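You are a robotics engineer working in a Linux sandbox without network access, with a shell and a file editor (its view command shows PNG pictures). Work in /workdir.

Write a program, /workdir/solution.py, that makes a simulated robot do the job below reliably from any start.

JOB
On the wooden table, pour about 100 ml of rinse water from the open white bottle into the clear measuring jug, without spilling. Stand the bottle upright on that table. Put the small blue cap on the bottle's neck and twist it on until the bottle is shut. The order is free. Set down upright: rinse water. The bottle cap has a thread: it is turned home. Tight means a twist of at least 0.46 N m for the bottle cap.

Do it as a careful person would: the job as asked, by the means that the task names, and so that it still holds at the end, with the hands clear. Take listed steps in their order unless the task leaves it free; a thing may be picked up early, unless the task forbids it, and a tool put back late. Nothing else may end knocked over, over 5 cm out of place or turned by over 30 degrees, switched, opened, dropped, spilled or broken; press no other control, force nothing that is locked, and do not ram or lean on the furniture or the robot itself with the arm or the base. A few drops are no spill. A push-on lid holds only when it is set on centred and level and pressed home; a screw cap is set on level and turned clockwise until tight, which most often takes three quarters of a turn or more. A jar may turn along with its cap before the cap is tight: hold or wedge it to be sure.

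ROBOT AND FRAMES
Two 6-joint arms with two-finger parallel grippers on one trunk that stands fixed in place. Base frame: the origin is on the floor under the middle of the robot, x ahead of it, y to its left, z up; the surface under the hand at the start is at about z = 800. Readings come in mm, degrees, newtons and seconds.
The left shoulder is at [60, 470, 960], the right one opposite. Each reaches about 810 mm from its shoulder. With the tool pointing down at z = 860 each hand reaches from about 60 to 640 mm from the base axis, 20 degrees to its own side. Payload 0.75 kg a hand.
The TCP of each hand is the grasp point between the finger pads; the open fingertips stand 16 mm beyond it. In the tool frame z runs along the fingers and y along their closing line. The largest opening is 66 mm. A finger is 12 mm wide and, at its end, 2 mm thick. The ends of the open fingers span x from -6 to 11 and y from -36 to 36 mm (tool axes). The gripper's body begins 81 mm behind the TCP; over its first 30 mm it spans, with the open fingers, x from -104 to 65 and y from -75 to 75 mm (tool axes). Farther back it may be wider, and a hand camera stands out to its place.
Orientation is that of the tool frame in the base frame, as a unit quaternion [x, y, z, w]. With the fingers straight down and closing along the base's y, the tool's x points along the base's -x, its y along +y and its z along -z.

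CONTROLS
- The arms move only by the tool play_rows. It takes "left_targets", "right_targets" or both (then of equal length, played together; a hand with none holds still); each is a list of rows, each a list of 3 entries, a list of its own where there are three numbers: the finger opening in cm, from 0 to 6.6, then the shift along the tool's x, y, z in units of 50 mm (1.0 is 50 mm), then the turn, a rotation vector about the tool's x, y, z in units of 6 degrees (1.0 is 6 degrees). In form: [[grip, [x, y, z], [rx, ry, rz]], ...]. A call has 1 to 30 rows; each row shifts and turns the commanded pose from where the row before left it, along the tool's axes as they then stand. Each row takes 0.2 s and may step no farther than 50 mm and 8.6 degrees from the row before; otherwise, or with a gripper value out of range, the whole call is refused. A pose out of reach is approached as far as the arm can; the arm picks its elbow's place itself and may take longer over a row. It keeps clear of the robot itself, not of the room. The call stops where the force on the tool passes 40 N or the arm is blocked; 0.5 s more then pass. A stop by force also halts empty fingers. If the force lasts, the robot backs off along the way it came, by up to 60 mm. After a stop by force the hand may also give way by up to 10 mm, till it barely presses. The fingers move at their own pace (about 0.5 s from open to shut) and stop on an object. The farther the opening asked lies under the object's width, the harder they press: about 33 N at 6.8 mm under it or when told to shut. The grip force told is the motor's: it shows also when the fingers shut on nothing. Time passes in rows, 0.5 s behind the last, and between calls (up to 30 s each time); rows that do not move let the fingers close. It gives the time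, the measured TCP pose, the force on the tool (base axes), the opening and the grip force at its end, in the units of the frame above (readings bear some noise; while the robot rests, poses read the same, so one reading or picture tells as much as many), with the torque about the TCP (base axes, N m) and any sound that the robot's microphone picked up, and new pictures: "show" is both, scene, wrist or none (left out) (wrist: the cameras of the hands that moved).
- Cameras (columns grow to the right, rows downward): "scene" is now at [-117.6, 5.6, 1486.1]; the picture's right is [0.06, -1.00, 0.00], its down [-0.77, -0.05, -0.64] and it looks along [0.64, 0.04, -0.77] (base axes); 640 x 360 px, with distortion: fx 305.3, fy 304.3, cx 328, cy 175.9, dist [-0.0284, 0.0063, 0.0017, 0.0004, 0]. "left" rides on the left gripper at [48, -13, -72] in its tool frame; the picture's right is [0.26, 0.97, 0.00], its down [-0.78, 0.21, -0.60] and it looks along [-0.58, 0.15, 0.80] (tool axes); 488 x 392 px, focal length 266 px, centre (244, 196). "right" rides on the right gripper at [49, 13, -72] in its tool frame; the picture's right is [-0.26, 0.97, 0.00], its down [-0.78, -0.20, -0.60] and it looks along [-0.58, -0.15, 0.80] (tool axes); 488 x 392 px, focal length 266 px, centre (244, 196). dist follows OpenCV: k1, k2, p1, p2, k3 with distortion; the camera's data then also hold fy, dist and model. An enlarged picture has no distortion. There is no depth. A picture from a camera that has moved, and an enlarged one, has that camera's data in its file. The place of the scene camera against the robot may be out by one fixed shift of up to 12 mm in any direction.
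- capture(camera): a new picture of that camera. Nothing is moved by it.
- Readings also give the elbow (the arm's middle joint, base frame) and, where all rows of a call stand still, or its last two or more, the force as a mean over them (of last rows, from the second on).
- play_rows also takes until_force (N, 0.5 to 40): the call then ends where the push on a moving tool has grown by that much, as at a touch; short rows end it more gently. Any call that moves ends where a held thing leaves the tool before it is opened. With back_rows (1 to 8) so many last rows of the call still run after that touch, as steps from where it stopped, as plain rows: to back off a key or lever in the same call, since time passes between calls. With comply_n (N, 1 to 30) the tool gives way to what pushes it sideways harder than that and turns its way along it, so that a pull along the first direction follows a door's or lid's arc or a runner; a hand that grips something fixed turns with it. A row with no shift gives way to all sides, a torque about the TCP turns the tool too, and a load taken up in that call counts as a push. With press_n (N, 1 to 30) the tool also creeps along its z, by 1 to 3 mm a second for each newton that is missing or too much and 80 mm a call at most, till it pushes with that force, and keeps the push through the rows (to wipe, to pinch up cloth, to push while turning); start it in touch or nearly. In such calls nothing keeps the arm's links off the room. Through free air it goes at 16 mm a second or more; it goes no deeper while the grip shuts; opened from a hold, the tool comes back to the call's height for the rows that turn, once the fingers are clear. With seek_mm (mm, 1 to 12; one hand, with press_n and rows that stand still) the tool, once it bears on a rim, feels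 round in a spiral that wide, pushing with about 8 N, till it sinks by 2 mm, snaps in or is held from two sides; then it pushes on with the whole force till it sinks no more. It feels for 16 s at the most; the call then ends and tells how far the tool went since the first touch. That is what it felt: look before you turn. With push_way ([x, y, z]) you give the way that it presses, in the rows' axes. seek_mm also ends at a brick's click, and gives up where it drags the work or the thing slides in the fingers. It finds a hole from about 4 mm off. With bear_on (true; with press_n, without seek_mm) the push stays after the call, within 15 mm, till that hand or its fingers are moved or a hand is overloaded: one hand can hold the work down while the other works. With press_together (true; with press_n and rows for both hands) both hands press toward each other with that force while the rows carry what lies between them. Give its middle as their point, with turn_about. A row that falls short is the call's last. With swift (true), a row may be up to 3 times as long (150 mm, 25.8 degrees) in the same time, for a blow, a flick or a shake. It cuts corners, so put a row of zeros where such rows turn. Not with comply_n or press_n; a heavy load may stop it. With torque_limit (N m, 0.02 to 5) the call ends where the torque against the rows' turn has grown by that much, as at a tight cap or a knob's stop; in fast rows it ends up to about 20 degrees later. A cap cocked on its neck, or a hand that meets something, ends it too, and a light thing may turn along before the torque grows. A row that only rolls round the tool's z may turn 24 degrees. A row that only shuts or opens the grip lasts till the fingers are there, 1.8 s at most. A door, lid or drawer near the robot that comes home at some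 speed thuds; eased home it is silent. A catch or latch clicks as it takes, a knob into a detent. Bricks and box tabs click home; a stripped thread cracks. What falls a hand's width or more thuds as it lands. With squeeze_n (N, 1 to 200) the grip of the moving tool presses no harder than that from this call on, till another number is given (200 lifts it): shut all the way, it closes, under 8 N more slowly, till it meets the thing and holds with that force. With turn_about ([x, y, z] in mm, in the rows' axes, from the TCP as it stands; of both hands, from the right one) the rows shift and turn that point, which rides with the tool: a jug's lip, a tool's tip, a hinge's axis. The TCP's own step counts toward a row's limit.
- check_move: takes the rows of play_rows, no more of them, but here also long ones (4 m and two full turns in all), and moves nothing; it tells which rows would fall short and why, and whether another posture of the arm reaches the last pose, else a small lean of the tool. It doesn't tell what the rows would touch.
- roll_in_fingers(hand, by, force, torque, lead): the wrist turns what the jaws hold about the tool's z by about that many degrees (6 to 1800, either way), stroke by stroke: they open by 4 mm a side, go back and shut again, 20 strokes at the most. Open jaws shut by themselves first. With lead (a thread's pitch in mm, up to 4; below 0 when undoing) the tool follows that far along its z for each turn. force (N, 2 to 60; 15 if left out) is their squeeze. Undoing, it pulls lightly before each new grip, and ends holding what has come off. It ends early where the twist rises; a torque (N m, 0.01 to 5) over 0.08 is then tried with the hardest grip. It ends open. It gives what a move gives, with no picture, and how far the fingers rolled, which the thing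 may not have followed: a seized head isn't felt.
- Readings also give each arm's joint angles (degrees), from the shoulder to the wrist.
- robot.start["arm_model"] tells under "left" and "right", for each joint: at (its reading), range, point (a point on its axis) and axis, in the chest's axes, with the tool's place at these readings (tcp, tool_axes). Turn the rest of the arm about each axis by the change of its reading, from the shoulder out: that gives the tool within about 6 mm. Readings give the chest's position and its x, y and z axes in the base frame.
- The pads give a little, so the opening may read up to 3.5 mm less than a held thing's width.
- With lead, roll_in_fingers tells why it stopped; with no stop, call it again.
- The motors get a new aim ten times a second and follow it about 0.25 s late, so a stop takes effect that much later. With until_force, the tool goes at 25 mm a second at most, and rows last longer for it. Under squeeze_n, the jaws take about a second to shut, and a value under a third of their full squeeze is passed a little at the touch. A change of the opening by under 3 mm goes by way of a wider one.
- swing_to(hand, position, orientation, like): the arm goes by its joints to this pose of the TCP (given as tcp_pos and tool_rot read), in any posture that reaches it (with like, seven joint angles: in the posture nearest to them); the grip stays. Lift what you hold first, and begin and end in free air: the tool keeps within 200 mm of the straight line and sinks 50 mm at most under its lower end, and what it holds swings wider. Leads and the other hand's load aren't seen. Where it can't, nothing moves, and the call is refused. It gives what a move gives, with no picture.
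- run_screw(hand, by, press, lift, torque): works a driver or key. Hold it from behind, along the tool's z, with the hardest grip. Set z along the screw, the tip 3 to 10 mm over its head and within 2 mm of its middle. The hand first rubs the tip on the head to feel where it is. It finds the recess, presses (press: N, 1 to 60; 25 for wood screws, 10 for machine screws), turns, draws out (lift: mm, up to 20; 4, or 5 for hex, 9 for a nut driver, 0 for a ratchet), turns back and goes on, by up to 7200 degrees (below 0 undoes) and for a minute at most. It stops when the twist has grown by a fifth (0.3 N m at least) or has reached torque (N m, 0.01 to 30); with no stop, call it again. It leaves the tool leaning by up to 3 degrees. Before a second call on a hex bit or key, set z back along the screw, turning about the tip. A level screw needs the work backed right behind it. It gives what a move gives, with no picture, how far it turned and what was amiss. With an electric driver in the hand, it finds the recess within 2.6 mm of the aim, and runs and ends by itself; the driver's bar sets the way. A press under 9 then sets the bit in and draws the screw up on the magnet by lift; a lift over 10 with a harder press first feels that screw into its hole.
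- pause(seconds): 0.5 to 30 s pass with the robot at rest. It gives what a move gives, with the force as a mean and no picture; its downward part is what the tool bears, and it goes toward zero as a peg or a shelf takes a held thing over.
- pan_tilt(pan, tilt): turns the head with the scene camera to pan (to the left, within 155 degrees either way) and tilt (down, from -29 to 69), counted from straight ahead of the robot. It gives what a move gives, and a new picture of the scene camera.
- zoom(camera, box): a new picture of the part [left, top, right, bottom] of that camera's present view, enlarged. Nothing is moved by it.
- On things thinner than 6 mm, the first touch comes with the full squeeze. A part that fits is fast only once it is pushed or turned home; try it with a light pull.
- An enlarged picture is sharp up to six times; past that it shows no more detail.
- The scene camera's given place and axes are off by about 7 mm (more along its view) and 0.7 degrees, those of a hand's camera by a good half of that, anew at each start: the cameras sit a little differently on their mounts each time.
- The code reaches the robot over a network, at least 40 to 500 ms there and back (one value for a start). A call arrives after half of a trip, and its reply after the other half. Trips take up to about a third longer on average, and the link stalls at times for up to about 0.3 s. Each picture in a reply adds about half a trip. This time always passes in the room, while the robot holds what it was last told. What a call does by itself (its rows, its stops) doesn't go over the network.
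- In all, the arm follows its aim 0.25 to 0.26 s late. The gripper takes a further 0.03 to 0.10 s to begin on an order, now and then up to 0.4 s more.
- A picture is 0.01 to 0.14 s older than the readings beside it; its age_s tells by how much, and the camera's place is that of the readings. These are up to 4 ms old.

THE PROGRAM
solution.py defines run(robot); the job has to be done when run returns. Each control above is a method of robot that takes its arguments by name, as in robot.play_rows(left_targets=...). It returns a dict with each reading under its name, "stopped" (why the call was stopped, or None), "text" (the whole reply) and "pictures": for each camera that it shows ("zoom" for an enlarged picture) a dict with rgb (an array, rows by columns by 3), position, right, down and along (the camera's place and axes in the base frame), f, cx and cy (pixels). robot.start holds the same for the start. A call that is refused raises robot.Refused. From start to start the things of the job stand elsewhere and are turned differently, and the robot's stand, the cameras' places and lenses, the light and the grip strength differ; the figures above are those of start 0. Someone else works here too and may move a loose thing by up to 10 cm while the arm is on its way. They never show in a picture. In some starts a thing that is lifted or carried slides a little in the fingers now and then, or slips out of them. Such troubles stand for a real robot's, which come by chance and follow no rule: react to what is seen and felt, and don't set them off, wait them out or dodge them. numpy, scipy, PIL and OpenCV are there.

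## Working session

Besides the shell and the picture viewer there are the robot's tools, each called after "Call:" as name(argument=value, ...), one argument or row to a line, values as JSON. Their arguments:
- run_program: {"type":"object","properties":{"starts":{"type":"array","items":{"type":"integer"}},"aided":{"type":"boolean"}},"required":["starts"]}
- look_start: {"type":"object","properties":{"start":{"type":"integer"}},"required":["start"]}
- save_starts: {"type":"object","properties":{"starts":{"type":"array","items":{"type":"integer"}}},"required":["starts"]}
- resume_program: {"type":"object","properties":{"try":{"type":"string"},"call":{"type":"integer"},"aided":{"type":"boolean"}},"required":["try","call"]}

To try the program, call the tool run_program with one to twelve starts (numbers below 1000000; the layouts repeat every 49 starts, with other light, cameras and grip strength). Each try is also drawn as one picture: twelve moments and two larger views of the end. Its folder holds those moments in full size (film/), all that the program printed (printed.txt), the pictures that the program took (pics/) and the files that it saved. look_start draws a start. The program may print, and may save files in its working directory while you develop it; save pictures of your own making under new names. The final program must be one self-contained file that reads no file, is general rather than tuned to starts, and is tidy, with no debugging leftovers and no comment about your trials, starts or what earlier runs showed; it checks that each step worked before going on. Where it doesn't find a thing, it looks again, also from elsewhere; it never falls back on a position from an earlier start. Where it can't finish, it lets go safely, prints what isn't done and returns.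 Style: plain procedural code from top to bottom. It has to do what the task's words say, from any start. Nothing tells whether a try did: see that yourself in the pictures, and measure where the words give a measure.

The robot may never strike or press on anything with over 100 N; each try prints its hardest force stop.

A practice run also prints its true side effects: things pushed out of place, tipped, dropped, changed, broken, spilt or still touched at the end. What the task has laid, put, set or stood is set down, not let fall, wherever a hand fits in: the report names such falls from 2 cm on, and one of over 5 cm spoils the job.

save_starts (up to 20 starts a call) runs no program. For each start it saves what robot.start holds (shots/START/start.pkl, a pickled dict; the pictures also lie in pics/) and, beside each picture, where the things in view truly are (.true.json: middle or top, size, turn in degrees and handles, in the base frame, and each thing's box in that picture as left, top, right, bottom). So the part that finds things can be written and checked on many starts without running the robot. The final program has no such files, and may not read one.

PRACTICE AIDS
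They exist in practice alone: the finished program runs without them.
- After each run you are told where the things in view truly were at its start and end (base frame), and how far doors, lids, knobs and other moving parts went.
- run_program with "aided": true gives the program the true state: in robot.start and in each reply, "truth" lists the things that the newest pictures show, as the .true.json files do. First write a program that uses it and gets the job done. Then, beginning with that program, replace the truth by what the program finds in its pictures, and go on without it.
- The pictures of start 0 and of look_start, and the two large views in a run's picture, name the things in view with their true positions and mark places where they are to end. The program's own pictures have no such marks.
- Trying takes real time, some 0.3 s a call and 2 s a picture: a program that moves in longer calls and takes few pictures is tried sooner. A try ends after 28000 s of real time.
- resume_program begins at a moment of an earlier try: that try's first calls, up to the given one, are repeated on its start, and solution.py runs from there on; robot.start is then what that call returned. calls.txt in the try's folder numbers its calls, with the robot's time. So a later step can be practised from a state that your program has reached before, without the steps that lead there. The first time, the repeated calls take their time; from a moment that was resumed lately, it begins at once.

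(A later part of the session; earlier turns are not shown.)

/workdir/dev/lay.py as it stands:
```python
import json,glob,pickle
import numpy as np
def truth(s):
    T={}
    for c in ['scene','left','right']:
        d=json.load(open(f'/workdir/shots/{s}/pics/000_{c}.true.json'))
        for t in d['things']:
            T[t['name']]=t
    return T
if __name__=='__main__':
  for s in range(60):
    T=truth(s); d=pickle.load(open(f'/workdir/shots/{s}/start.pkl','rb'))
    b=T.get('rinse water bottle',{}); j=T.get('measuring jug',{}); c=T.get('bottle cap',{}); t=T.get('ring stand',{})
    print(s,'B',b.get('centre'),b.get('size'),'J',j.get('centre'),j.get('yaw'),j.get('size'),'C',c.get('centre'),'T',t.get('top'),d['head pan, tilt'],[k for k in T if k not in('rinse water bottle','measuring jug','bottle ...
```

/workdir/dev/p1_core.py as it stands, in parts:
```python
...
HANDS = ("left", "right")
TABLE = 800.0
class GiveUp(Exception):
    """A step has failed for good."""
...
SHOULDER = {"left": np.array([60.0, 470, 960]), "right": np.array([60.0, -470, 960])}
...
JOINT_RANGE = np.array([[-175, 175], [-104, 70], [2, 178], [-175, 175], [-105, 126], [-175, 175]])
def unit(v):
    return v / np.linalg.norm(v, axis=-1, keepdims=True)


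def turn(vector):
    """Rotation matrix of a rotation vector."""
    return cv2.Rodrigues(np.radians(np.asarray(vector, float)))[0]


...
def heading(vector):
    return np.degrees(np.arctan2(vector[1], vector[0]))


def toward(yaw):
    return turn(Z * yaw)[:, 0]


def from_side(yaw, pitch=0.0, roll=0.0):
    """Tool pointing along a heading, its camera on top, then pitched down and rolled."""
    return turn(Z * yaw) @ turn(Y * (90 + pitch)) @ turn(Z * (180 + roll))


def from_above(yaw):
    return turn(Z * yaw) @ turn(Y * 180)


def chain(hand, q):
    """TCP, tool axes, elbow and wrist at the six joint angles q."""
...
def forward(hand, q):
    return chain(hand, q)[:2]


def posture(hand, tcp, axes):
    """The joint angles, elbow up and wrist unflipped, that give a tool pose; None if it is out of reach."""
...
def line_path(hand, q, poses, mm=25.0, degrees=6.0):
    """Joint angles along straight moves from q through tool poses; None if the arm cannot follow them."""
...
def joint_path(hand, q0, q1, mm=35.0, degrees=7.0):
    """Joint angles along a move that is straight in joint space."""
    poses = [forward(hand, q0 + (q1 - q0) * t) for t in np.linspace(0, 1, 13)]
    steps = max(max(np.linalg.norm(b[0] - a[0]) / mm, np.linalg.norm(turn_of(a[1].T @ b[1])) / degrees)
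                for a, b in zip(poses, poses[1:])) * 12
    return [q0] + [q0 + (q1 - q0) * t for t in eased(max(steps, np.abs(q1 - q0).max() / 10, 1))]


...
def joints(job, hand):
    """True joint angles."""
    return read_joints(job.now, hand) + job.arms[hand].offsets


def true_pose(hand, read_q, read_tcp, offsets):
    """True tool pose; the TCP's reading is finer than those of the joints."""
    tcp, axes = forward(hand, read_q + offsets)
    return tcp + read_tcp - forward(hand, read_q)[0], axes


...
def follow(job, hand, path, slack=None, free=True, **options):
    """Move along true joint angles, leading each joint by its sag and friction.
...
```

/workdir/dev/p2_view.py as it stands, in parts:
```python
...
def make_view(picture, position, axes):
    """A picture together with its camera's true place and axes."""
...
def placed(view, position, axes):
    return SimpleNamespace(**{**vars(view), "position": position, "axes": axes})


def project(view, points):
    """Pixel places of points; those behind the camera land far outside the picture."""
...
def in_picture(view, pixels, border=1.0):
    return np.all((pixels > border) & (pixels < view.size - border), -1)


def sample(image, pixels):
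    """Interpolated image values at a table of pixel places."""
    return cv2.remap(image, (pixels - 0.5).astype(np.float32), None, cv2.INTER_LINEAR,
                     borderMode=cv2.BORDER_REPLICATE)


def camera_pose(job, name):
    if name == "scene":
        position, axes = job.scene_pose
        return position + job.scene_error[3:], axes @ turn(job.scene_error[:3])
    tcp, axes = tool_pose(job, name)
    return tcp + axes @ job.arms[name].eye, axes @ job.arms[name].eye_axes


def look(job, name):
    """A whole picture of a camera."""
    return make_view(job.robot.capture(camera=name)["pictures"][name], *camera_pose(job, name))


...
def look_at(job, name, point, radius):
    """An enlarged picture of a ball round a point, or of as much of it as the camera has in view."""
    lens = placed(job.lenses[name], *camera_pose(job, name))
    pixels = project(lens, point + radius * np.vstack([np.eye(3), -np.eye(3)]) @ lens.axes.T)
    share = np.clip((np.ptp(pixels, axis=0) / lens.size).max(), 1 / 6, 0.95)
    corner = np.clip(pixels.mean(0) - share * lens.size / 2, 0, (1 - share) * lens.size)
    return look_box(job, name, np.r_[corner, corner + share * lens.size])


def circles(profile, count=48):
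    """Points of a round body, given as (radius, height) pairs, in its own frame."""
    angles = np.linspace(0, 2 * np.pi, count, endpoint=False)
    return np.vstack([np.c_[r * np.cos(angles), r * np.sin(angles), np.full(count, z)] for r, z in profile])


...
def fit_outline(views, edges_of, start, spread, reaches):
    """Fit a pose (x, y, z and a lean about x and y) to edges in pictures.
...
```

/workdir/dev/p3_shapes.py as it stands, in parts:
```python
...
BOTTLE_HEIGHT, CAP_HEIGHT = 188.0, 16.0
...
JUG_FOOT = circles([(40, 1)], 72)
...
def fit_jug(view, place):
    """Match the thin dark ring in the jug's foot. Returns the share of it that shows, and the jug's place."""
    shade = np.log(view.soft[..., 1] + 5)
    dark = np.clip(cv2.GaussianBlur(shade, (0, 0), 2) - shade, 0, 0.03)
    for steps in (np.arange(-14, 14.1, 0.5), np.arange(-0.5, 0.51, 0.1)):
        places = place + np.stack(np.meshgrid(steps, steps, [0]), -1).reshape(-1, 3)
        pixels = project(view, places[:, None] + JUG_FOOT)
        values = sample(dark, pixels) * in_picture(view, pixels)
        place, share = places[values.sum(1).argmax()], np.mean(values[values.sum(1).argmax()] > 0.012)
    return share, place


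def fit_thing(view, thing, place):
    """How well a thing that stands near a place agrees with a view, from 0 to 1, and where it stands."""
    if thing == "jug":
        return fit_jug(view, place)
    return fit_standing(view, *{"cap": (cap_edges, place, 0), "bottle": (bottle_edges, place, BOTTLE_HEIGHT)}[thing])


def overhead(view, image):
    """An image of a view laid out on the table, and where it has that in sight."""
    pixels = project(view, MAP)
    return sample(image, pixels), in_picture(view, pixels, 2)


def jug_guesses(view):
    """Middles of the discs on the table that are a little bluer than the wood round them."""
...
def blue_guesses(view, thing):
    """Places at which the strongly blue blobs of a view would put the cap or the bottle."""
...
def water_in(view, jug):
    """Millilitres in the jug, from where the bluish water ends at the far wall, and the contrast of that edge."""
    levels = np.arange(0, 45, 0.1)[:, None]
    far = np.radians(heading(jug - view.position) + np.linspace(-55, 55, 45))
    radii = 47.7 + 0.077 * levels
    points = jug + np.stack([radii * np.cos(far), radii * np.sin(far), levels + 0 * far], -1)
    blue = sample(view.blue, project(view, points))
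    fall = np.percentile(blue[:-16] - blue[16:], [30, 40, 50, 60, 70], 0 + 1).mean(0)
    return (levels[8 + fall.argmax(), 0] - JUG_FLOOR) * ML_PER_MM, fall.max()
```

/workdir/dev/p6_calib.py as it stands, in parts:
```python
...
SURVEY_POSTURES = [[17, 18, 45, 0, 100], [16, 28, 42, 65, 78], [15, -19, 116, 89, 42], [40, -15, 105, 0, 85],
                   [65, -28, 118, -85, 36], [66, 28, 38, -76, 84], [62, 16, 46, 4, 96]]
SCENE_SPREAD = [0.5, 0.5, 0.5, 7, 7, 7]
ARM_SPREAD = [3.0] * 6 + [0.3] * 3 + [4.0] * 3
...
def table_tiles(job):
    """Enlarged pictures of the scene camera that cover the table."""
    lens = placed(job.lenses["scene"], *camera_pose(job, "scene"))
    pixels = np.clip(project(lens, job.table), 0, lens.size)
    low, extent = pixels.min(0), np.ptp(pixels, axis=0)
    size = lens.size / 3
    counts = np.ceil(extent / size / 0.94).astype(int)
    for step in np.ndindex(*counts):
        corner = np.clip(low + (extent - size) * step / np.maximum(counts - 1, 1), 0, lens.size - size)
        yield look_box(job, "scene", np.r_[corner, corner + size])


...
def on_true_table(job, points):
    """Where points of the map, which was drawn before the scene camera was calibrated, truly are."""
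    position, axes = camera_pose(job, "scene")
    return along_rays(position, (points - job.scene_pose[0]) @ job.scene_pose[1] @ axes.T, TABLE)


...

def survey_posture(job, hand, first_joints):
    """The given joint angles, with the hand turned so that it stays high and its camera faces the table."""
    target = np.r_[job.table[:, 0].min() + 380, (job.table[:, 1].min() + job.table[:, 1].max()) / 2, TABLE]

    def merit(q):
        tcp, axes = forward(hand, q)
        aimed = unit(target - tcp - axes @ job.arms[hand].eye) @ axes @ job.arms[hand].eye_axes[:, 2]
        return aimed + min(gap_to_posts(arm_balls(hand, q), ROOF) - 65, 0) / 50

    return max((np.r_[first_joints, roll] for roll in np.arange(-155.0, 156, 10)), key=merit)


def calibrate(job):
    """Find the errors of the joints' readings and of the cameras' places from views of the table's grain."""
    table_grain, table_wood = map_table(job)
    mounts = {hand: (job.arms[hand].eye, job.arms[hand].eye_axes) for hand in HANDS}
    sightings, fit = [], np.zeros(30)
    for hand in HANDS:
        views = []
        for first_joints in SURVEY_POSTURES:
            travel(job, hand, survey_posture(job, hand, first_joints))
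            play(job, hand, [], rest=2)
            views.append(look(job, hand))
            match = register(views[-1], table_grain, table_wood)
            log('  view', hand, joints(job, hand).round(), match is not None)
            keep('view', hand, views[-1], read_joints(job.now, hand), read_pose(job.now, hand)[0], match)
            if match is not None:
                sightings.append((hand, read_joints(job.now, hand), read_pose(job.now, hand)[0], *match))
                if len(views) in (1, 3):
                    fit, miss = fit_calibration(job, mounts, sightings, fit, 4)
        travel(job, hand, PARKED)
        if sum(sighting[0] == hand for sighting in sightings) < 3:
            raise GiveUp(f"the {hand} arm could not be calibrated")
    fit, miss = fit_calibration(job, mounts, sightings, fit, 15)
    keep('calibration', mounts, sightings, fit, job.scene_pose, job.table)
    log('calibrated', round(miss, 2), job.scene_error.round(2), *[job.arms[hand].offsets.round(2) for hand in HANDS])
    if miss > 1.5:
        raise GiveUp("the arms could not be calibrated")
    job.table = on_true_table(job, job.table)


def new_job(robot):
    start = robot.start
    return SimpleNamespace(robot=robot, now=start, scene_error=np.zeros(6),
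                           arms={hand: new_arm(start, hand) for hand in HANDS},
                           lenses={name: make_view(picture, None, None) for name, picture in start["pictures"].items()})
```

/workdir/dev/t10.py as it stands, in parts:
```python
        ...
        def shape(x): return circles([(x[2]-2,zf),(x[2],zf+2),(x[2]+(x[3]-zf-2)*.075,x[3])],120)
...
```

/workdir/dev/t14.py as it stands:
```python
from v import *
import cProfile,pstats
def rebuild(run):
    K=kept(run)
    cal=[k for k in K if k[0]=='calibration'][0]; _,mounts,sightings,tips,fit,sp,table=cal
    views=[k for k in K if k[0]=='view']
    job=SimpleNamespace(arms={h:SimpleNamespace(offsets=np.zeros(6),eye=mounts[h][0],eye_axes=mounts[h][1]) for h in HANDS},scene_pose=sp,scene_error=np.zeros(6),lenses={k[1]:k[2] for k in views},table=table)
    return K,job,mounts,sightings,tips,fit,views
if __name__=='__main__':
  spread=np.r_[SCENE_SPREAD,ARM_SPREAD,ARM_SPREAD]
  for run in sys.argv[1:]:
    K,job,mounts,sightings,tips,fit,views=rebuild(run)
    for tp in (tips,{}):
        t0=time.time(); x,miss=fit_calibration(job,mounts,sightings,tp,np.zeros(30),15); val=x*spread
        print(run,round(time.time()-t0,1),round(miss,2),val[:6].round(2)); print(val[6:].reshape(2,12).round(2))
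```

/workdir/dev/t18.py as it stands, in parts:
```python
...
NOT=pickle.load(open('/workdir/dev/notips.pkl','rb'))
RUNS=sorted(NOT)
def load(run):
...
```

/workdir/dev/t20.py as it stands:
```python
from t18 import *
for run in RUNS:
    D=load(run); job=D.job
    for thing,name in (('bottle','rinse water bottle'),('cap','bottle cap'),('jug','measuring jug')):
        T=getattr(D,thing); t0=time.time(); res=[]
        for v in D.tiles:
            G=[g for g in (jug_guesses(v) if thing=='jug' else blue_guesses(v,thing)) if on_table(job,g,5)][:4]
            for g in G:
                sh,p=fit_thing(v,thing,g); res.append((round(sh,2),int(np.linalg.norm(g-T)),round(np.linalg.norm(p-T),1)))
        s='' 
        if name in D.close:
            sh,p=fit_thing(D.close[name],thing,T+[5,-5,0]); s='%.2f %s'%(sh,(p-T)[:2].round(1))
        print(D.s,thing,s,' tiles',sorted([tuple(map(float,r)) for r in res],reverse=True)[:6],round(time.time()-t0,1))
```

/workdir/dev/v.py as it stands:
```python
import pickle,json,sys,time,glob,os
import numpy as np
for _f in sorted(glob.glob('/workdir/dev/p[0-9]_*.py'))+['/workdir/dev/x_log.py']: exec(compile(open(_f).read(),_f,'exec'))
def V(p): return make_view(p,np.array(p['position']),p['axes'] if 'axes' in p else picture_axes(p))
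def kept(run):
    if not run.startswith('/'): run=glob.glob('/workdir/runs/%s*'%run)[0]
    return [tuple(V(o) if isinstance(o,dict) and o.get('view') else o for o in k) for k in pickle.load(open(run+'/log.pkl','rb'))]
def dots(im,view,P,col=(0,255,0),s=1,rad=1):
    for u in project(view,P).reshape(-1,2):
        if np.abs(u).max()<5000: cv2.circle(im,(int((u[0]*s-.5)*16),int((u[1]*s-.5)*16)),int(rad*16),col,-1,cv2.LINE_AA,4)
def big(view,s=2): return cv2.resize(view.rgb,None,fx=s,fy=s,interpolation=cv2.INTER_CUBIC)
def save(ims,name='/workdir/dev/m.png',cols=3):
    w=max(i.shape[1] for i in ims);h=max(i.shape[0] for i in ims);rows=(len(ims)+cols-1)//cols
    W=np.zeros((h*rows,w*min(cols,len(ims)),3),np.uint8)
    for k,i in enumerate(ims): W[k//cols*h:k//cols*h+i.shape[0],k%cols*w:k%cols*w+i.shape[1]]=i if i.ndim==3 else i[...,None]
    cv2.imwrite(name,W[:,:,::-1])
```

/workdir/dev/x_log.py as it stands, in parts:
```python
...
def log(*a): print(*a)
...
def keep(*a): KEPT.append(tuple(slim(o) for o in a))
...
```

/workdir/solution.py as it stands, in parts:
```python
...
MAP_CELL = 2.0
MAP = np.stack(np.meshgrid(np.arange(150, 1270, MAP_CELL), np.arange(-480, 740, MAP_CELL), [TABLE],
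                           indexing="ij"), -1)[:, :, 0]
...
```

```bash
cd /workdir/dev && cat > t22.py <<'E'
from t18 import *
spread0=np.r_[SCENE_SPREAD,ARM_SPREAD,ARM_SPREAD]
for run in RUNS[:2]+RUNS[2:9:3]:
    K,job,mounts,sightings,tips,fit,views=rebuild(run)
    for name,extra in (('base',[0]*12),('shoulders',[5]*6+[0]*6),('tilt',[0]*6+[.5]*4+[0,0]),('sag',[0]*10+[1,1]),('all',[5]*6+[.5]*4+[1,1])):
        spread=np.r_[spread0,extra]
        def misses(x):
            values=x*spread; job.scene_error=values[:6]; found=[x]; e=values[30:]
            P={h:p for h,p in zip(HANDS,values[6:30].reshape(2,12))}
            for hand,q,tcp,points,pixels in sightings:
                part=P[hand]; i=HANDS.index(hand); t0,a0,el,wr=chain(hand,q); S=SHOULDER[hand]
                o=part[:6]+[0,e[10]*np.hypot(*(wr-S)[:2])/600,e[11]*(np.hypot(*(wr-S)[:2])-np.hypot(*(el-S)[:2]))/300,0,0,0]
                tcp,axes=true_pose(hand,q,tcp,o); R=turn([*e[6+2*i:8+2*i],0]); tcp=S+R@(tcp-S)+e[3*i:3*i+3]; axes=R@axes
                lens=placed(job.lenses[hand],tcp+axes@(mounts[hand][0]+part[9:]),axes@turn(part[6:9])@mounts[hand][1])
                found.append((project(lens,on_true_table(job,points))-pixels).ravel())
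            return np.concatenate(found)
        r=least_squares(misses,np.r_[NOT[run],np.zeros(12)],loss='soft_l1',f_scale=2,max_nfev=6); v=r.x*spread
        print(run[-7:],name,round(r.cost,1),np.median(abs(r.fun[42:])).round(3),v[:6].round(1),v[30:].round(1),flush=True)
E
python t22.py
```

```text
_start0 base 62.8 0.207 [-0.5 -0.7 -0.5 -2.9 -8.3 15.9] [0. 0. 0. 0. 0. 0. 0. 0. 0. 0. 0. 0.]
_start0 shoulders 52.1 0.173 [-0.4 -0.4 -0.2 -1.  -6.4 12.4] [ 3.7 -1.7 -1.  -3.1  5.3 -2.4  0.   0.   0.   0.   0.   0. ]
_start0 tilt 51.8 0.145 [-0.5 -0.6 -0.4 -3.  -6.3 13.7] [ 0.  -0.   0.   0.   0.   0.   0.1  0.2 -0.6 -0.1  0.   0. ]
_start0 sag 55.9 0.18 [-0.4 -0.7 -0.5 -0.4 -8.7 13.4] [-0.   0.   0.  -0.  -0.   0.   0.   0.   0.   0.  -0.5 -0.1]
_start0 all 45.5 0.138 [-0.4 -0.3 -0.2 -0.8 -4.8 11.7] [ 3.3 -1.2 -0.7 -2.8  3.7 -0.2 -0.   0.2 -0.5 -0.1 -0.2  0. ]
_start2 base 48.4 0.195 [ 0.7 -0.1 -0.7 13.4 -1.2 -1.4] [0. 0. 0. 0. 0. 0. 0. 0. 0. 0. 0. 0.]
_start2 shoulders 43.7 0.184 [ 0.6  0.1 -0.5 10.8 -0.3 -1.1] [-0.4  2.  -0.8 -4.3 -1.9 -2.1  0.   0.   0.   0.   0.   0. ]
_start2 tilt 43.9 0.193 [ 0.6 -0.  -0.7 13.1 -1.3 -1. ] [ 0.   0.  -0.   0.  -0.  -0.   0.1  0.1 -0.2  0.4  0.   0. ]
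_start2 sag 48.1 0.198 [ 0.7 -0.1 -0.7 13.3 -1.3 -1.3] [-0.  -0.   0.  -0.   0.  -0.   0.  -0.  -0.  -0.  -0.1  0. ]
_start2 all 40.6 0.173 [ 0.6  0.1 -0.5 10.4 -0.3 -0.1] [-0.3  2.4 -0.1 -4.3 -2.2  0.2  0.1  0.  -0.2  0.3 -0.2  0.1]
start12 base 37.8 0.18 [0.8 0.1 0.2 3.4 3.5 8.1] [0. 0. 0. 0. 0. 0. 0. 0. 0. 0. 0. 0.]
start12 shoulders 35.7 0.164 [0.8 0.  0.1 3.8 2.4 5.9] [-2.  -2.  -1.   0.   0.8 -0.8  0.   0.   0.   0.   0.   0. ]
start12 tilt 36.4 0.172 [0.8 0.1 0.2 3.2 3.6 7.4] [-0.  -0.  -0.   0.  -0.   0.   0.2  0.1 -0.1 -0.   0.   0. ]
start12 sag 36.4 0.175 [0.8 0.1 0.2 4.4 3.5 7.2] [-0.   0.  -0.   0.   0.   0.  -0.  -0.  -0.   0.  -0.3  0. ]
start12 all 35.0 0.162 [0.8 0.  0.1 3.1 2.5 6.4] [-1.8 -1.7 -0.4  0.2  0.4 -0.3  0.1  0.1 -0.1 -0.  -0.1  0. ]
start34 base 46.6 0.195 [  0.2  -0.2   1.1 -12.9   3.6   5.4] [0. 0. 0. 0. 0. 0. 0. 0. 0. 0. 0. 0.]
start34 shoulders 43.4 0.188 [  0.1  -0.4   0.9 -10.8   3.4   5.6] [ 0.3  0.2 -1.4  4.4 -1.9  0.8  0.   0.   0.   0.   0.   0. ]
start34 tilt 41.9 0.165 [  0.1  -0.2   1.1 -11.5   5.3   5.3] [-0.   0.   0.   0.   0.  -0.  -0.1  0.3  0.1 -0.2  0.   0. ]
start34 sag 46.3 0.193 [  0.2  -0.3   1.1 -13.    3.6   5.5] [-0.  -0.   0.   0.   0.  -0.  -0.  -0.   0.  -0.   0.1 -0. ]
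start34 all 38.2 0.143 [ 0.1 -0.3  0.9 -9.2  4.4  4.9] [-0.1 -0.1 -2.1  4.4 -2.1  0.  -0.3  0.1  0.1 -0.2  0.1 -0.1]
start46 base 65.5 0.258 [-0.3  0.   0.8 -2.3  0.1  9.8] [0. 0. 0. 0. 0. 0. 0. 0. 0. 0. 0. 0.]
start46 shoulders 52.7 0.247 [-0.3 -0.1  0.6  0.2 -0.7  5.1] [-1.9 -2.6 -3.1  1.8  3.  -4.   0.   0.   0.   0.   0.   0. ]
start46 tilt 56.2 0.208 [-0.4  0.1  0.8 -2.1  0.2 10.2] [-0.  -0.  -0.   0.   0.   0.   0.1  0.2 -0.2  0.5  0.   0. ]
start46 sag 58.7 0.266 [-0.3  0.   0.8 -0.7 -0.   8.6] [-0.  -0.   0.   0.  -0.  -0.   0.  -0.  -0.   0.  -0.6  0. ]
start46 all 43.2 0.2 [-0.3 -0.   0.6  0.9 -0.5  6.4] [-2.3 -3.9 -2.3  1.8  4.2 -1.8  0.   0.3 -0.1  0.7 -0.1  0. ]
```

```bash
cd /workdir/dev && cat > t23.py <<'E'
from t18 import *
ims=[]
for run in RUNS:
    D=load(run); job=D.job
    im=np.zeros(MAP.shape[:2]+(3,),np.uint8)
    for v in D.tiles:
        t,seen=overhead(v,v.rgb); im[seen]=t[seen]
    P=((job.table[:,:2]-MAP[0,0,:2])/MAP_CELL)[:,::-1].astype(np.int32)
    cv2.polylines(im,[P],True,(0,255,0),1); ims.append(cv2.resize(im[::-1,::-1],None,fx=.7,fy=.7,interpolation=cv2.INTER_AREA))
save(ims,cols=4)
E
python t23.py
```

```text
(no output)
```

View /workdir/dev/m.png

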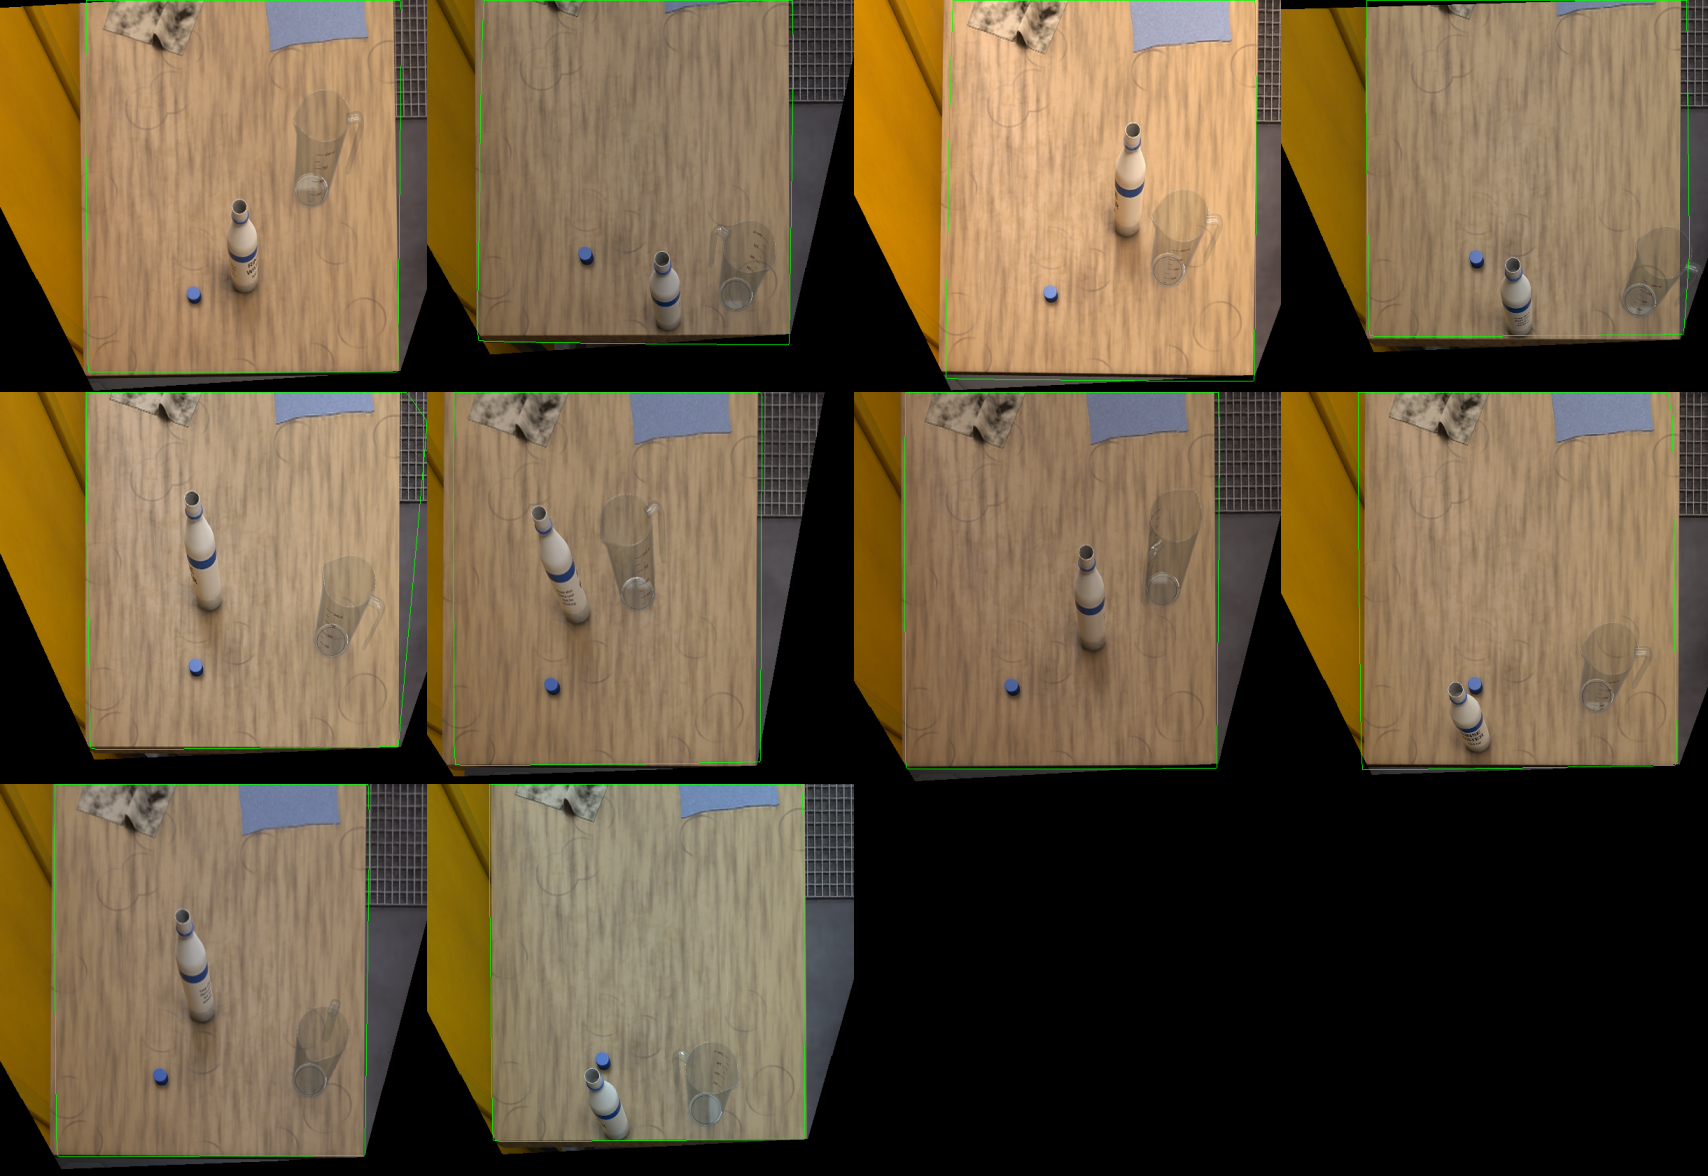

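```bash
cd /workdir/dev && mkdir -p old && cp p5_room.py p6_calib.py old/ && git -C . status >/dev/null 2>&1; rm p5_room.py && mv p6_calib.py p5_calib.py && cat > p4_room.py <<'E'


# ---------------------------------------------------------------- room to move

# Balls (x, y, z, radius) that wrap the gripper, in the tool frame; a finger's y counts from its pad.
FINGER_BALLS = np.array([[2, 1, 9, 8], [2, 5, -12, 11], [0, 11, -38, 17], [0, 17, -64, 24]], float)
HAND_BALLS = np.array([[0, -49, -102, 31], [0, 0, -102, 31], [0, 49, -102, 31], [42, 0, -88, 28],
                       [-45, 0, -105, 30], [-76, 0, -110, 35], [0, 0, -150, 42], [0, 0, -200, 45]], float)
CARRIED_BOTTLE = circles([(36, -188), (36, -150), (36, -110), (36, -64), (16, -24), (16, 0)], 10)
# Upright cylinders (radius, height) that wrap each thing, the jug whichever way its handle points.
WRAPS = {"jug": [(99, 134), (82, 145)], "bottle": [(37, 140), (20, 196)], "cap": [(20, 25)]}
ROOF = [(800, 0, 620, TABLE + BOTTLE_HEIGHT + 12)]
PARKED = np.array([0.0, -12, 80, 0, 100, 0])
WIDE_OPEN = 66.0


def other(hand):
    return HANDS[hand == "left"]


def distance(a, b):
    return np.linalg.norm(a[:2] - b[:2])


def arm_balls(hand, q, width=WIDE_OPEN):
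    tcp, axes, elbow, wrist = chain(hand, q)
    finger = FINGER_BALLS + [0, width / 2, 0, 0]
    tool = np.vstack([finger, finger * [1, -1, 1, 1], HAND_BALLS])
    links = [np.r_[wrist + (elbow - wrist) * t, 42] for t in (0.2, 0.4, 0.6, 0.8, 1)]
    links += [np.r_[elbow + (SHOULDER[hand] - elbow) * t, 52] for t in (0.25, 0.5, 0.75)]
    return np.vstack([np.c_[tcp + tool[:, :3] @ axes.T, tool[:, 3]], links])


def other_balls(job, hand):
    return arm_balls(other(hand), joints(job, other(hand)))


def carried_balls(hand, q, load):
    """Points on a held bottle; `load` is its mouth and its axes in the tool frame."""
    tcp, axes = forward(hand, q)
    return np.c_[tcp + (load[0] + CARRIED_BOTTLE @ load[1].T) @ axes.T, np.ones(len(CARRIED_BOTTLE))]


def posts_but(places, left_out):
    """Upright cylinders (x, y, radius, top) round all things but one."""
    return [(*place[:2], radius, TABLE + height)
            for thing, place in places.items() if thing != left_out for radius, height in WRAPS[thing]]


def gap_to_posts(balls, posts):
    gap = np.inf
    for x, y, radius, top in posts:
        beside, above = np.hypot(balls[:, 0] - x, balls[:, 1] - y) - radius, balls[:, 2] - top
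        outside = np.hypot(np.maximum(beside, 0), np.maximum(above, 0)) + np.minimum(np.maximum(beside, above), 0)
        gap = min(gap, (outside - balls[:, 3]).min())
    return gap


def gap_between(balls, others):
    return (np.linalg.norm(balls[:, None, :3] - others[None, :, :3], axis=2) - balls[:, 3:] - others[:, 3]).min()


def coarse_path(hand, poses):
    return line_path(hand, posture(hand, *poses[0]), poses[1:], 70, 18)


def ease(job, hand, poses, posts, load=None, beside=None):
    """How easy a move through poses is: 0 at a tight gap, a joint limit, full stretch or a straight wrist, 1 at best.

    `beside` wraps the other arm, which counts as parked if it is left out.
    """
    path = coarse_path(hand, poses)
    if path is None or path[0] is None:
        return -1.0
    path = np.array(path)
    read = path - job.arms[hand].offsets
    scores = [1.0, (min((read - JOINT_RANGE[:, 0]).min(), (JOINT_RANGE[:, 1] - read).min()) - 5) / 20,
              (path[:, 4].min() - 14) / 25, (path[:, 2].min() - 30) / 25]
    if min(scores) > 0:
        balls = np.vstack([arm_balls(hand, q, WIDE_OPEN if load is None else 32) for q in path])
        beside = arm_balls(other(hand), PARKED) if beside is None else beside
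        scores += [(gap_to_posts(balls, posts) - 8) / 12, (gap_between(balls, beside) - 15) / 30,
                   (600 - np.abs(balls[:, 1]) - balls[:, 3]).min() / 20]
        if load is not None:
            scores.append((gap_to_posts(np.vstack([carried_balls(hand, q, load) for q in path]), posts) - 2) / 6)
    return min(scores)


def on_table(job, place, margin):
    return cv2.pointPolygonTest(job.table[:, :2].astype(np.float32), (float(place[0]), float(place[1])), True) > margin


def glide(job, hand, poses, mm=25.0, degrees=6.0, **options):
    """Move in straight lines through tool poses, by so many mm and degrees a row."""
    path = line_path(hand, joints(job, hand), poses, mm, degrees)
    if path is None:
        raise GiveUp(f"the {hand} arm could not reach where it had to go")
    follow(job, hand, path, **options)


def travel(job, hand, goal):
    """Swing by the joints to a posture, staying above everything that stands on the table."""
    start, lifted = joints(job, hand), np.array([0, -18.0, 0, 0, 0, 0])
    routes = [[], [(start + goal) / 2 + lifted], [start + lifted, goal + lifted], [PARKED],
              [start + lifted, PARKED, goal + lifted]]
    paths = []
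    for route in routes:
        path = [start]
        for q in route + [goal]:
            path += joint_path(hand, path[-1], q)[1:]
        balls = np.vstack([arm_balls(hand, q) for q in path[2:-2] + [goal]])
        room = min(gap_to_posts(balls, ROOF), gap_between(balls, other_balls(job, hand)) - 20)
        paths.append((min(room, 10) - len(route), path))
        if room > 10:
            break
    log('  travel', hand, goal.round(), [round(p[0]) for p in paths])
    follow(job, hand, max(paths, key=lambda pair: pair[0])[1])


def park(job, hands=HANDS):
    for hand in hands:
        if np.abs(joints(job, hand) - PARKED).max() > 10:
            travel(job, hand, PARKED)
E
cat > p6_find.py <<'E'


# ---------------------------------------------------------------- finding the things

# The height and the radius of the ball that a close look at each thing takes in.
CLOSE_LOOKS = {"bottle": (135, 75), "jug": (5, 65), "cap": (8, 40)}


def confirm(job, camera, thing, place):
    """Take a close look for a thing at a place, and note where exactly it stands if it is there."""
    height, radius = CLOSE_LOOKS[thing]
    lens = lens_of(job, camera)
    if not in_picture(lens, project(lens, place + Z * height), 15):
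        return False
    share, found = fit_thing(look_at(job, camera, place + Z * height, radius), thing, place)
    log('  confirm', thing, camera, round(share, 2), found.round(1))
    if share > 0.62:
        job.places[thing] = found
    return share > 0.62


def search(job, camera, thing, view):
    guesses = jug_guesses(view) if thing == "jug" else blue_guesses(view, thing)
    likely = [place for place in guesses if on_table(job, place, 5)][:6]
    likely = [found for share, found in (fit_thing(view, thing, place) for place in likely) if share > 0.4]
    return any(confirm(job, camera, thing, place) for place in likely)


def lookouts(job, hand, target):
    """High postures in which a hand's camera faces a point, clear of the other arm."""
    postures = [survey_posture(job, hand, first_joints, target) for first_joints in SURVEY_POSTURES]
    return [q for q in postures if gap_between(arm_balls(hand, q), other_balls(job, hand)) > 50]


def find(job, thing, free=HANDS):
    """Look for a thing where it last stood, then all over the table, then from elsewhere with the free hands."""
    last = job.places.get(thing)
    if last is not None and any(confirm(job, camera, thing, last) for camera in ("scene", *HANDS)):
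        return
    if any(search(job, "scene", thing, view) for view in table_tiles(job)):
        return
    for hand in free:
        found = False
        for q in lookouts(job, hand, near_table(job) if last is None else last):
            travel(job, hand, q)
            found = search(job, hand, thing, look(job, hand))
            if found:
                break
        park(job, [hand])
        if found:
            return
    raise GiveUp(f"the {thing} was not found standing on the table")


def unmoved(job, thing, free):
    before = job.places[thing]
    find(job, thing, free)
    return distance(job.places[thing], before) < 12


def sight(job, hand, thing, guess, depth_spread):
    """The bottle's mouth or the cap's open side, as a hand's camera shows it near a guess; None if it is not there."""
    edges_of, middle = {"bottle": (ring_edges, -12), "cap": (cap_edges, 8)}[thing]
    view = look_at(job, hand, guess + Z * middle, 42)
    pose, share = fit_outline([view], edges_of, [*guess, 0, 0], [20, 20, depth_spread, 0.1, 0.1], (9, 4, 1.5, 0.7))
    log('  sight', thing, hand, round(share, 2), pose[:3].round(1), (pose[:3] - guess).round(1))
    keep('sight', thing, hand, view, guess, pose, share)
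    return pose[:3] if share > 0.5 and np.linalg.norm(pose[:3] - guess) < 15 else None


def clear_view(lens, jug, balls):
    """How well a camera sees the water in the jug past balls: 0 where they begin to hide it, 1 at best."""
    ray, rays = jug - lens.position, balls[:, :3] - lens.position
    reach, reaches = np.linalg.norm(ray), np.linalg.norm(rays, axis=1)
    apart = np.arccos(np.clip(unit(rays) @ unit(ray), -1, 1)) - np.arcsin(np.minimum(balls[:, 3] / reaches, 1))
    pixels_per_mm = 6 * lens.focal[0] / reach * distance(jug, lens.position) / reach
    return min((apart.min() * reach - 45) / 40, pixels_per_mm / 1.3, 2 * in_picture(lens, project(lens, jug), 45) - 1)


def post_watcher(job, hand, poses):
    """Choose the camera that is to watch the jug while a hand pours through poses, and bring it into place."""
    jug, free, load = job.places["jug"], other(hand), job.arms[hand].load
    swept = np.vstack([arm_balls(hand, q, 32) for q in coarse_path(hand, poses)])
    waiting = posture(hand, *poses[2])
    hiding = np.vstack([arm_balls(hand, waiting, 32), carried_balls(hand, waiting, load)])
    options = [(clear_view(lens_of(job, "scene"), jug, np.vstack([hiding, arm_balls(free, PARKED)])), "scene", PARKED)]
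    for q in lookouts(job, free, jug):
        balls, (tcp, axes), arm = arm_balls(free, q), forward(free, q), job.arms[free]
        lens = placed(job.lenses[free], tcp + axes @ arm.eye, axes @ arm.eye_axes)
        score = clear_view(lens, jug, np.vstack([hiding, balls[:2 * len(FINGER_BALLS)]]))
        options.append((min(score, (gap_between(balls, swept) - 30) / 20), free, q))
    log('watchers', [round(option[0], 2) for option in options])
    _, camera, q = max(options, key=lambda option: option[0])
    travel(job, free, q)
    return camera
E
cat > p7_plan.py <<'E'


# ---------------------------------------------------------------- planning grips, carries and the pour

# Heights of the TCP over the table.
NECK_GRIP, SHOULDER_GRIP, CAP_GRIP, OVER_NECK = 171.0, 145.0, 19.5, 250.0
CARRY_LIFT = 30.0
# The pour: how far the mouth is from the jug's axis, how high over the table, and the tilt.
POUR_WAY = ((160, BOTTLE_HEIGHT + CARRY_LIFT, 0), (115, 240, 45), (32, 236, 68), (24, 232, 76), (24, 232, 88))


def side_approach(place, yaw, pitch, height=NECK_GRIP):
    """Tool poses that come down on a standing bottle: high over it, just over it and round it."""
    axes = from_side(yaw, pitch)
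    return [(place + Z * 325 - toward(yaw) * 40, axes), (place + Z * 216, axes), (place + Z * height, axes)]


def top_approach(hand, place, yaw, lean):
    """Tool poses that come down on the cap, the tool leaning away from the arm's shoulder."""
    outward = toward(heading(place - SHOULDER[hand]))
    axes = turn(np.cross(outward, Z) * lean) @ from_above(yaw)
    return [(place + Z * OVER_NECK - outward * 50, axes), (place + Z * 65, axes), (place + Z * (CAP_GRIP + lean / 15), axes)]


def upright_load(pitch):
    axes = from_side(0, pitch).T
    return axes @ Z * (BOTTLE_HEIGHT - NECK_GRIP), axes


def carry_pose(place, yaw, pitch):
    return place + Z * (NECK_GRIP + CARRY_LIFT), from_side(yaw, pitch)


def pour_pose(jug, yaw, sense, load, back, height, tilt):
    """The tool pose that holds the bottle tilted sideways, toward the jug."""
    way = toward(yaw + 90 * sense)
    axes = turn(np.cross(Z, way) * tilt) @ turn(Z * yaw) @ load[1].T
    return jug + Z * height - way * back - axes @ load[0], axes


def yaws_for(hand, place):
    return heading(place - SHOULDER[hand]) + np.arange(-90, 91, 10)


def side_grips(job, hand, place, height=NECK_GRIP, pitches=(0, 15, 30)):
    """(ease, yaw, pitch) of the side grips that a hand can take of the bottle at a place, the easiest first."""
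    posts = posts_but(job.places, "bottle")
    grips = [(ease(job, hand, side_approach(place, yaw, pitch, height), posts) - pitch / 150, yaw, pitch)
             for pitch in pitches for yaw in yaws_for(hand, place)]
    return sorted((grip for grip in grips if grip[0] > 0), reverse=True)


def is_free(job, thing, place):
    """Whether a thing can be set down at a place."""
    return on_table(job, place, 65) and all(distance(place, taken) > WRAPS[thing][0][0] + WRAPS[name][0][0] + 20
                                            for name, taken in job.places.items() if name != thing)


def free_places(job, thing, near):
    grid = (np.array([x, y, TABLE]) for x in range(260, 640, 40) for y in range(-200, 400, 40))
    return sorted((place for place in grid if is_free(job, thing, place)), key=lambda place: distance(place, near))


def pours(job, hand):
    """(ease, yaw, pitch, starting place, sense) of the ways in which a hand can pour."""
    jug, posts, found = job.places["jug"], posts_but(job.places, "bottle"), []
    for pitch in (0, 15):
        load = upright_load(pitch)
        for yaw in yaws_for(hand, jug):
            for sense in (1, -1):
                place = jug - toward(yaw + 90 * sense) * POUR_WAY[0][0]
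                score = ease(job, hand, side_approach(place, yaw, pitch), posts) if is_free(job, "bottle", place) else 0
                if score > 0:
                    poses = [pour_pose(jug, yaw, sense, load, *step) for step in POUR_WAY]
                    found.append((min(score, ease(job, hand, poses, posts, load)) - pitch / 75, yaw, pitch, place, sense))
    return [way for way in found if way[0] > 0]


def best_carry(job, hand, grips, place, ends):
    """(ease, hand, grip, end) of the easiest carry from a grip at a place to an end (ease, yaw, pitch, place, ...)."""
    pairs = [(min(grip[0], end[0]) * (1 - abs(grip[1] - end[1]) / 600), grip, end)
             for grip in grips for end in ends if grip[2] == end[2]]
    best, posts = (0.0, hand, None, None), posts_but(job.places, "bottle")
    for bound, grip, end in sorted(pairs, key=lambda pair: -pair[0])[:120]:
        if bound <= best[0]:
            break
        poses = [carry_pose(place, *grip[1:]), carry_pose(end[3], *end[1:3])]
        score = min(bound, ease(job, hand, poses, posts, upright_load(grip[2])))
        if score > best[0]:
            best = (score, hand, grip, end)
    return best


def easiest(plans):
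    return max(plans, key=lambda plan: plan[0])


def plan_move(job, grips, merit):
    """The easiest carry, from the hands' given grips, to a free place that has merit for what comes next."""
    start, best = job.places["bottle"], (0.0, None, None, None)
    for place in free_places(job, "bottle", start):
        ends = {hand: side_grips(job, hand, place, pitches={grip[2] for grip in grips[hand]}) for hand in grips}
        bound = max((end[0] for hand in grips for end in ends[hand]), default=0)
        value = merit(place) if bound > best[0] else 0
        for hand in grips:
            rated = [(min(end[0], value), *end[1:], place) for end in ends[hand]]
            best = easiest([best, best_carry(job, hand, grips[hand], start, rated)])
        if best[0] > 0.7:
            break
    return best


def cap_grips(job, hand, places, lean, beside=None):
    """(ease, yaw) of the grips that a hand can take of the cap from above, the easiest first."""
    yaws = heading(places["cap"] - SHOULDER[hand]) + (np.arange(-135, 136, 45) if lean == 0 else np.zeros(1))
    posts = posts_but(places, "cap")
    return sorted(((ease(job, hand, top_approach(hand, places["cap"], yaw, lean), posts, beside=beside), yaw)
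                   for yaw in yaws), reverse=True)


def plan_capping(job, capper, place):
    """(ease, the holder's grip, the capper's grip) for capping the bottle at a place."""
    holder, places = other(capper), {**job.places, "bottle": place}
    axes = from_above(heading(place - SHOULDER[capper]))
    reach = ease(job, capper, [(place + Z * OVER_NECK, axes), (place + Z * BOTTLE_HEIGHT, axes)], [])
    holds = side_grips(job, holder, place, SHOULDER_GRIP, [0]) if reach > 0 else []
    if not holds:
        return 0.0, None, None
    holding = posture(holder, *side_approach(place, *holds[0][1:], SHOULDER_GRIP)[-1])
    grip = cap_grips(job, capper, places, 0, arm_balls(holder, holding))[0]
    return min(2 * reach, holds[0][0], 4 * grip[0]), holds[0], grip
E
python - <<'E'
s=open('p2_view.py').read()
s=s.replace('''def look(job, name):''','''def lens_of(job, name):
    """A camera's whole view as it now stands, without taking a picture."""
    return placed(job.lenses[name], *camera_pose(job, name))


def look(job, name):''').replace('''    lens = placed(job.lenses[name], *camera_pose(job, name))
    pixels = project(lens, point''','''    lens = lens_of(job, name)
    pixels = project(lens, point''')
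open('p2_view.py','w').write(s)
s=open('p5_calib.py').read()
s=s.replace('''placed(job.lenses["scene"], *camera_pose(job, "scene"))''','lens_of(job, "scene")')
s=s.replace('''def survey_posture(job, hand, first_joints):
    """The given joint angles, with the hand turned so that it stays high and its camera faces the table."""
    target = np.r_[job.table[:, 0].min() + 380, (job.table[:, 1].min() + job.table[:, 1].max()) / 2, TABLE]

''','''def near_table(job):
    """The middle of the table's near half."""
    return np.r_[job.table[:, 0].min() + 380, (job.table[:, 1].min() + job.table[:, 1].max()) / 2, TABLE]


def survey_posture(job, hand, first_joints, target):
    """The given joint angles, with the hand turned so that it stays high and its camera faces a point."""
''').replace('survey_posture(job, hand, first_joints))','survey_posture(job, hand, first_joints, near_table(job)))')
s=s.replace("scene_error=np.zeros(6),\n","scene_error=np.zeros(6), places={},\n")
open('p5_calib.py','w').write(s)
s=open('p3_shapes.py').read()
s=s.replace('''        place, share = places[values.sum(1).argmax()], np.mean(values[values.sum(1).argmax()] > 0.012)
    return share, place''','''        place = places[values.sum(1).argmax()]
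    inside, on, outside = sample(dark, project(view, place + JUG_FOOT * np.array([0.93, 1, 1.07])[:, None, None]))
    return np.mean(on - np.maximum(inside, outside) > 0.006), place''').replace("70], 0 + 1)","70], 1)")
open('p3_shapes.py','w').write(s)
E
python t20.py | grep jug
cat > t24.py <<'E'
from v import *
L=pickle.load(open('../runs/027_start0/log.pkl','rb'))
def VV(l): return make_view(dict(rgb=l[2],f=l[5][0],fy=l[5][1],cx=l[6][0],cy=l[6][1]),l[3],l[4])
for i in (4,5,8,13,14,16,19,21,22,24,27,29,30,31,32):
    v=VV(L[i]); sh,p=fit_jug(v,np.array([717.,-157,800])); print(i,L[i][:2],round(sh,2),p.round(1),np.round(water_in(v,p),3))
E
python t24.py
```

```text
0 jug 0.99 [3.4 7.3]  tiles [(0.94, 11.0, 7.9), (0.94, 10.0, 7.9), (0.94, 7.0, 7.9), (0.94, 3.0, 7.9), (0.39, 314.0, 315.2), (0.36, 314.0, 315.1)] 2.1
2 jug 0.97 [9.5 1.1]  tiles [(1.0, 16.0, 9.7), (1.0, 16.0, 9.7), (1.0, 14.0, 9.7), (1.0, 14.0, 9.7), (0.24, 241.0, 246.5), (0.24, 206.0, 201.8)] 1.2
12 jug 0.97 [-2.9 -3.8]  tiles [(0.97, 6.0, 4.8), (0.96, 7.0, 4.7), (0.94, 6.0, 4.9), (0.93, 7.0, 4.8), (0.25, 84.0, 93.9), (0.22, 170.0, 182.8)] 1.1
19 jug 0.88 [-1.5  1. ]  tiles [(0.9, 5.0, 1.8), (0.9, 3.0, 1.8), (0.9, 2.0, 1.8), (0.9, 2.0, 1.8), (0.35, 355.0, 349.5), (0.18, 430.0, 425.6)] 1.0
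24 jug 0.97 [ 3.8 -0.6]  tiles [(0.94, 10.0, 3.8), (0.92, 8.0, 3.9), (0.79, 9.0, 4.0), (0.78, 9.0, 3.8), (0.1, 690.0, 680.7), (0.08, 686.0, 678.5)] 1.2
34 jug 0.93 [-2.7 -2.3]  tiles [(0.83, 5.0, 4.4), (0.83, 3.0, 3.6), (0.83, 2.0, 3.6), (0.83, 2.0, 3.6), (0.83, 1.0, 3.6), (0.82, 4.0, 4.0)] 1.0
36 jug 0.86 [2.4 4.2]  tiles [(0.89, 5.0, 4.7), (0.89, 4.0, 4.7), (0.85, 7.0, 4.8), (0.85, 7.0, 4.8), (0.85, 6.0, 4.8), (0.85, 5.0, 4.8)] 1.2
44 jug 0.90 [0.2 4.5]  tiles [(0.94, 6.0, 4.5), (0.38, 367.0, 365.2), (0.29, 369.0, 376.6), (0.19, 385.0, 373.3), (0.17, 344.0, 352.9), (0.14, 877.0, 867.1)] 1.1
46 jug 1.00 [-1.2 -2.2]  tiles [(0.96, 4.0, 2.6), (0.96, 3.0, 2.6), (0.96, 2.0, 2.6), (0.96, 0.0, 2.6), (0.61, 7.0, 2.4), (0.12, 383.0, 370.0)] 1.3
5 jug 0.89 [-0.4  0.4]  tiles [(0.97, 5.0, 0.7), (0.97, 4.0, 0.7), (0.97, 3.0, 0.7), (0.97, 2.0, 0.7), (0.43, 267.0, 261.0), (0.21, 319.0, 323.0)] 1.2
4 ('empty', 'scene') 0.32 [ 717.5 -150.9  800. ] [84.525  0.004]
5 ('empty', 'left') 0.76 [ 722.1 -148.7  800. ] [11.025  0.074]
8 ('76', 'left') 1.0 [ 721.3 -150.4  800. ] [11.025  0.076]
13 ('76', 'left') 1.0 [ 720.9 -149.5  800. ] [11.025  0.078]
14 ('76', 'scene') 0.85 [ 717.9 -152.3  800. ] [8.82 0.05]
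16 ('79', 'left') 0.96 [ 721.  -149.8  800. ] [12.495  0.076]
19 ('79', 'left') 0.47 [ 721.5 -147.2  800. ] [46.305  0.04 ]
21 ('79', 'left') 0.4 [ 722.3 -150.   800. ] [36.015  0.061]
22 ('79', 'scene') 0.65 [ 720.2 -152.6  800. ] [16.905  0.04 ]
24 ('81', 'left') 0.4 [ 723.  -153.9  800. ] [30.87   0.054]
27 ('81', 'left') 0.47 [ 730.9 -159.5  800. ] [7.35  0.054]
29 ('81', 'left') 0.46 [ 725.5 -154.8  800. ] [43.365  0.046]
30 ('81', 'scene') 0.5 [ 722.3 -153.3  800. ] [63.21   0.042]
31 ('end', 'scene') 0.65 [ 723.2 -153.4  800. ] [54.39   0.072]
32 ('end', 'left') 0.72 [ 725.7 -155.7  800. ] [54.39   0.106]
```

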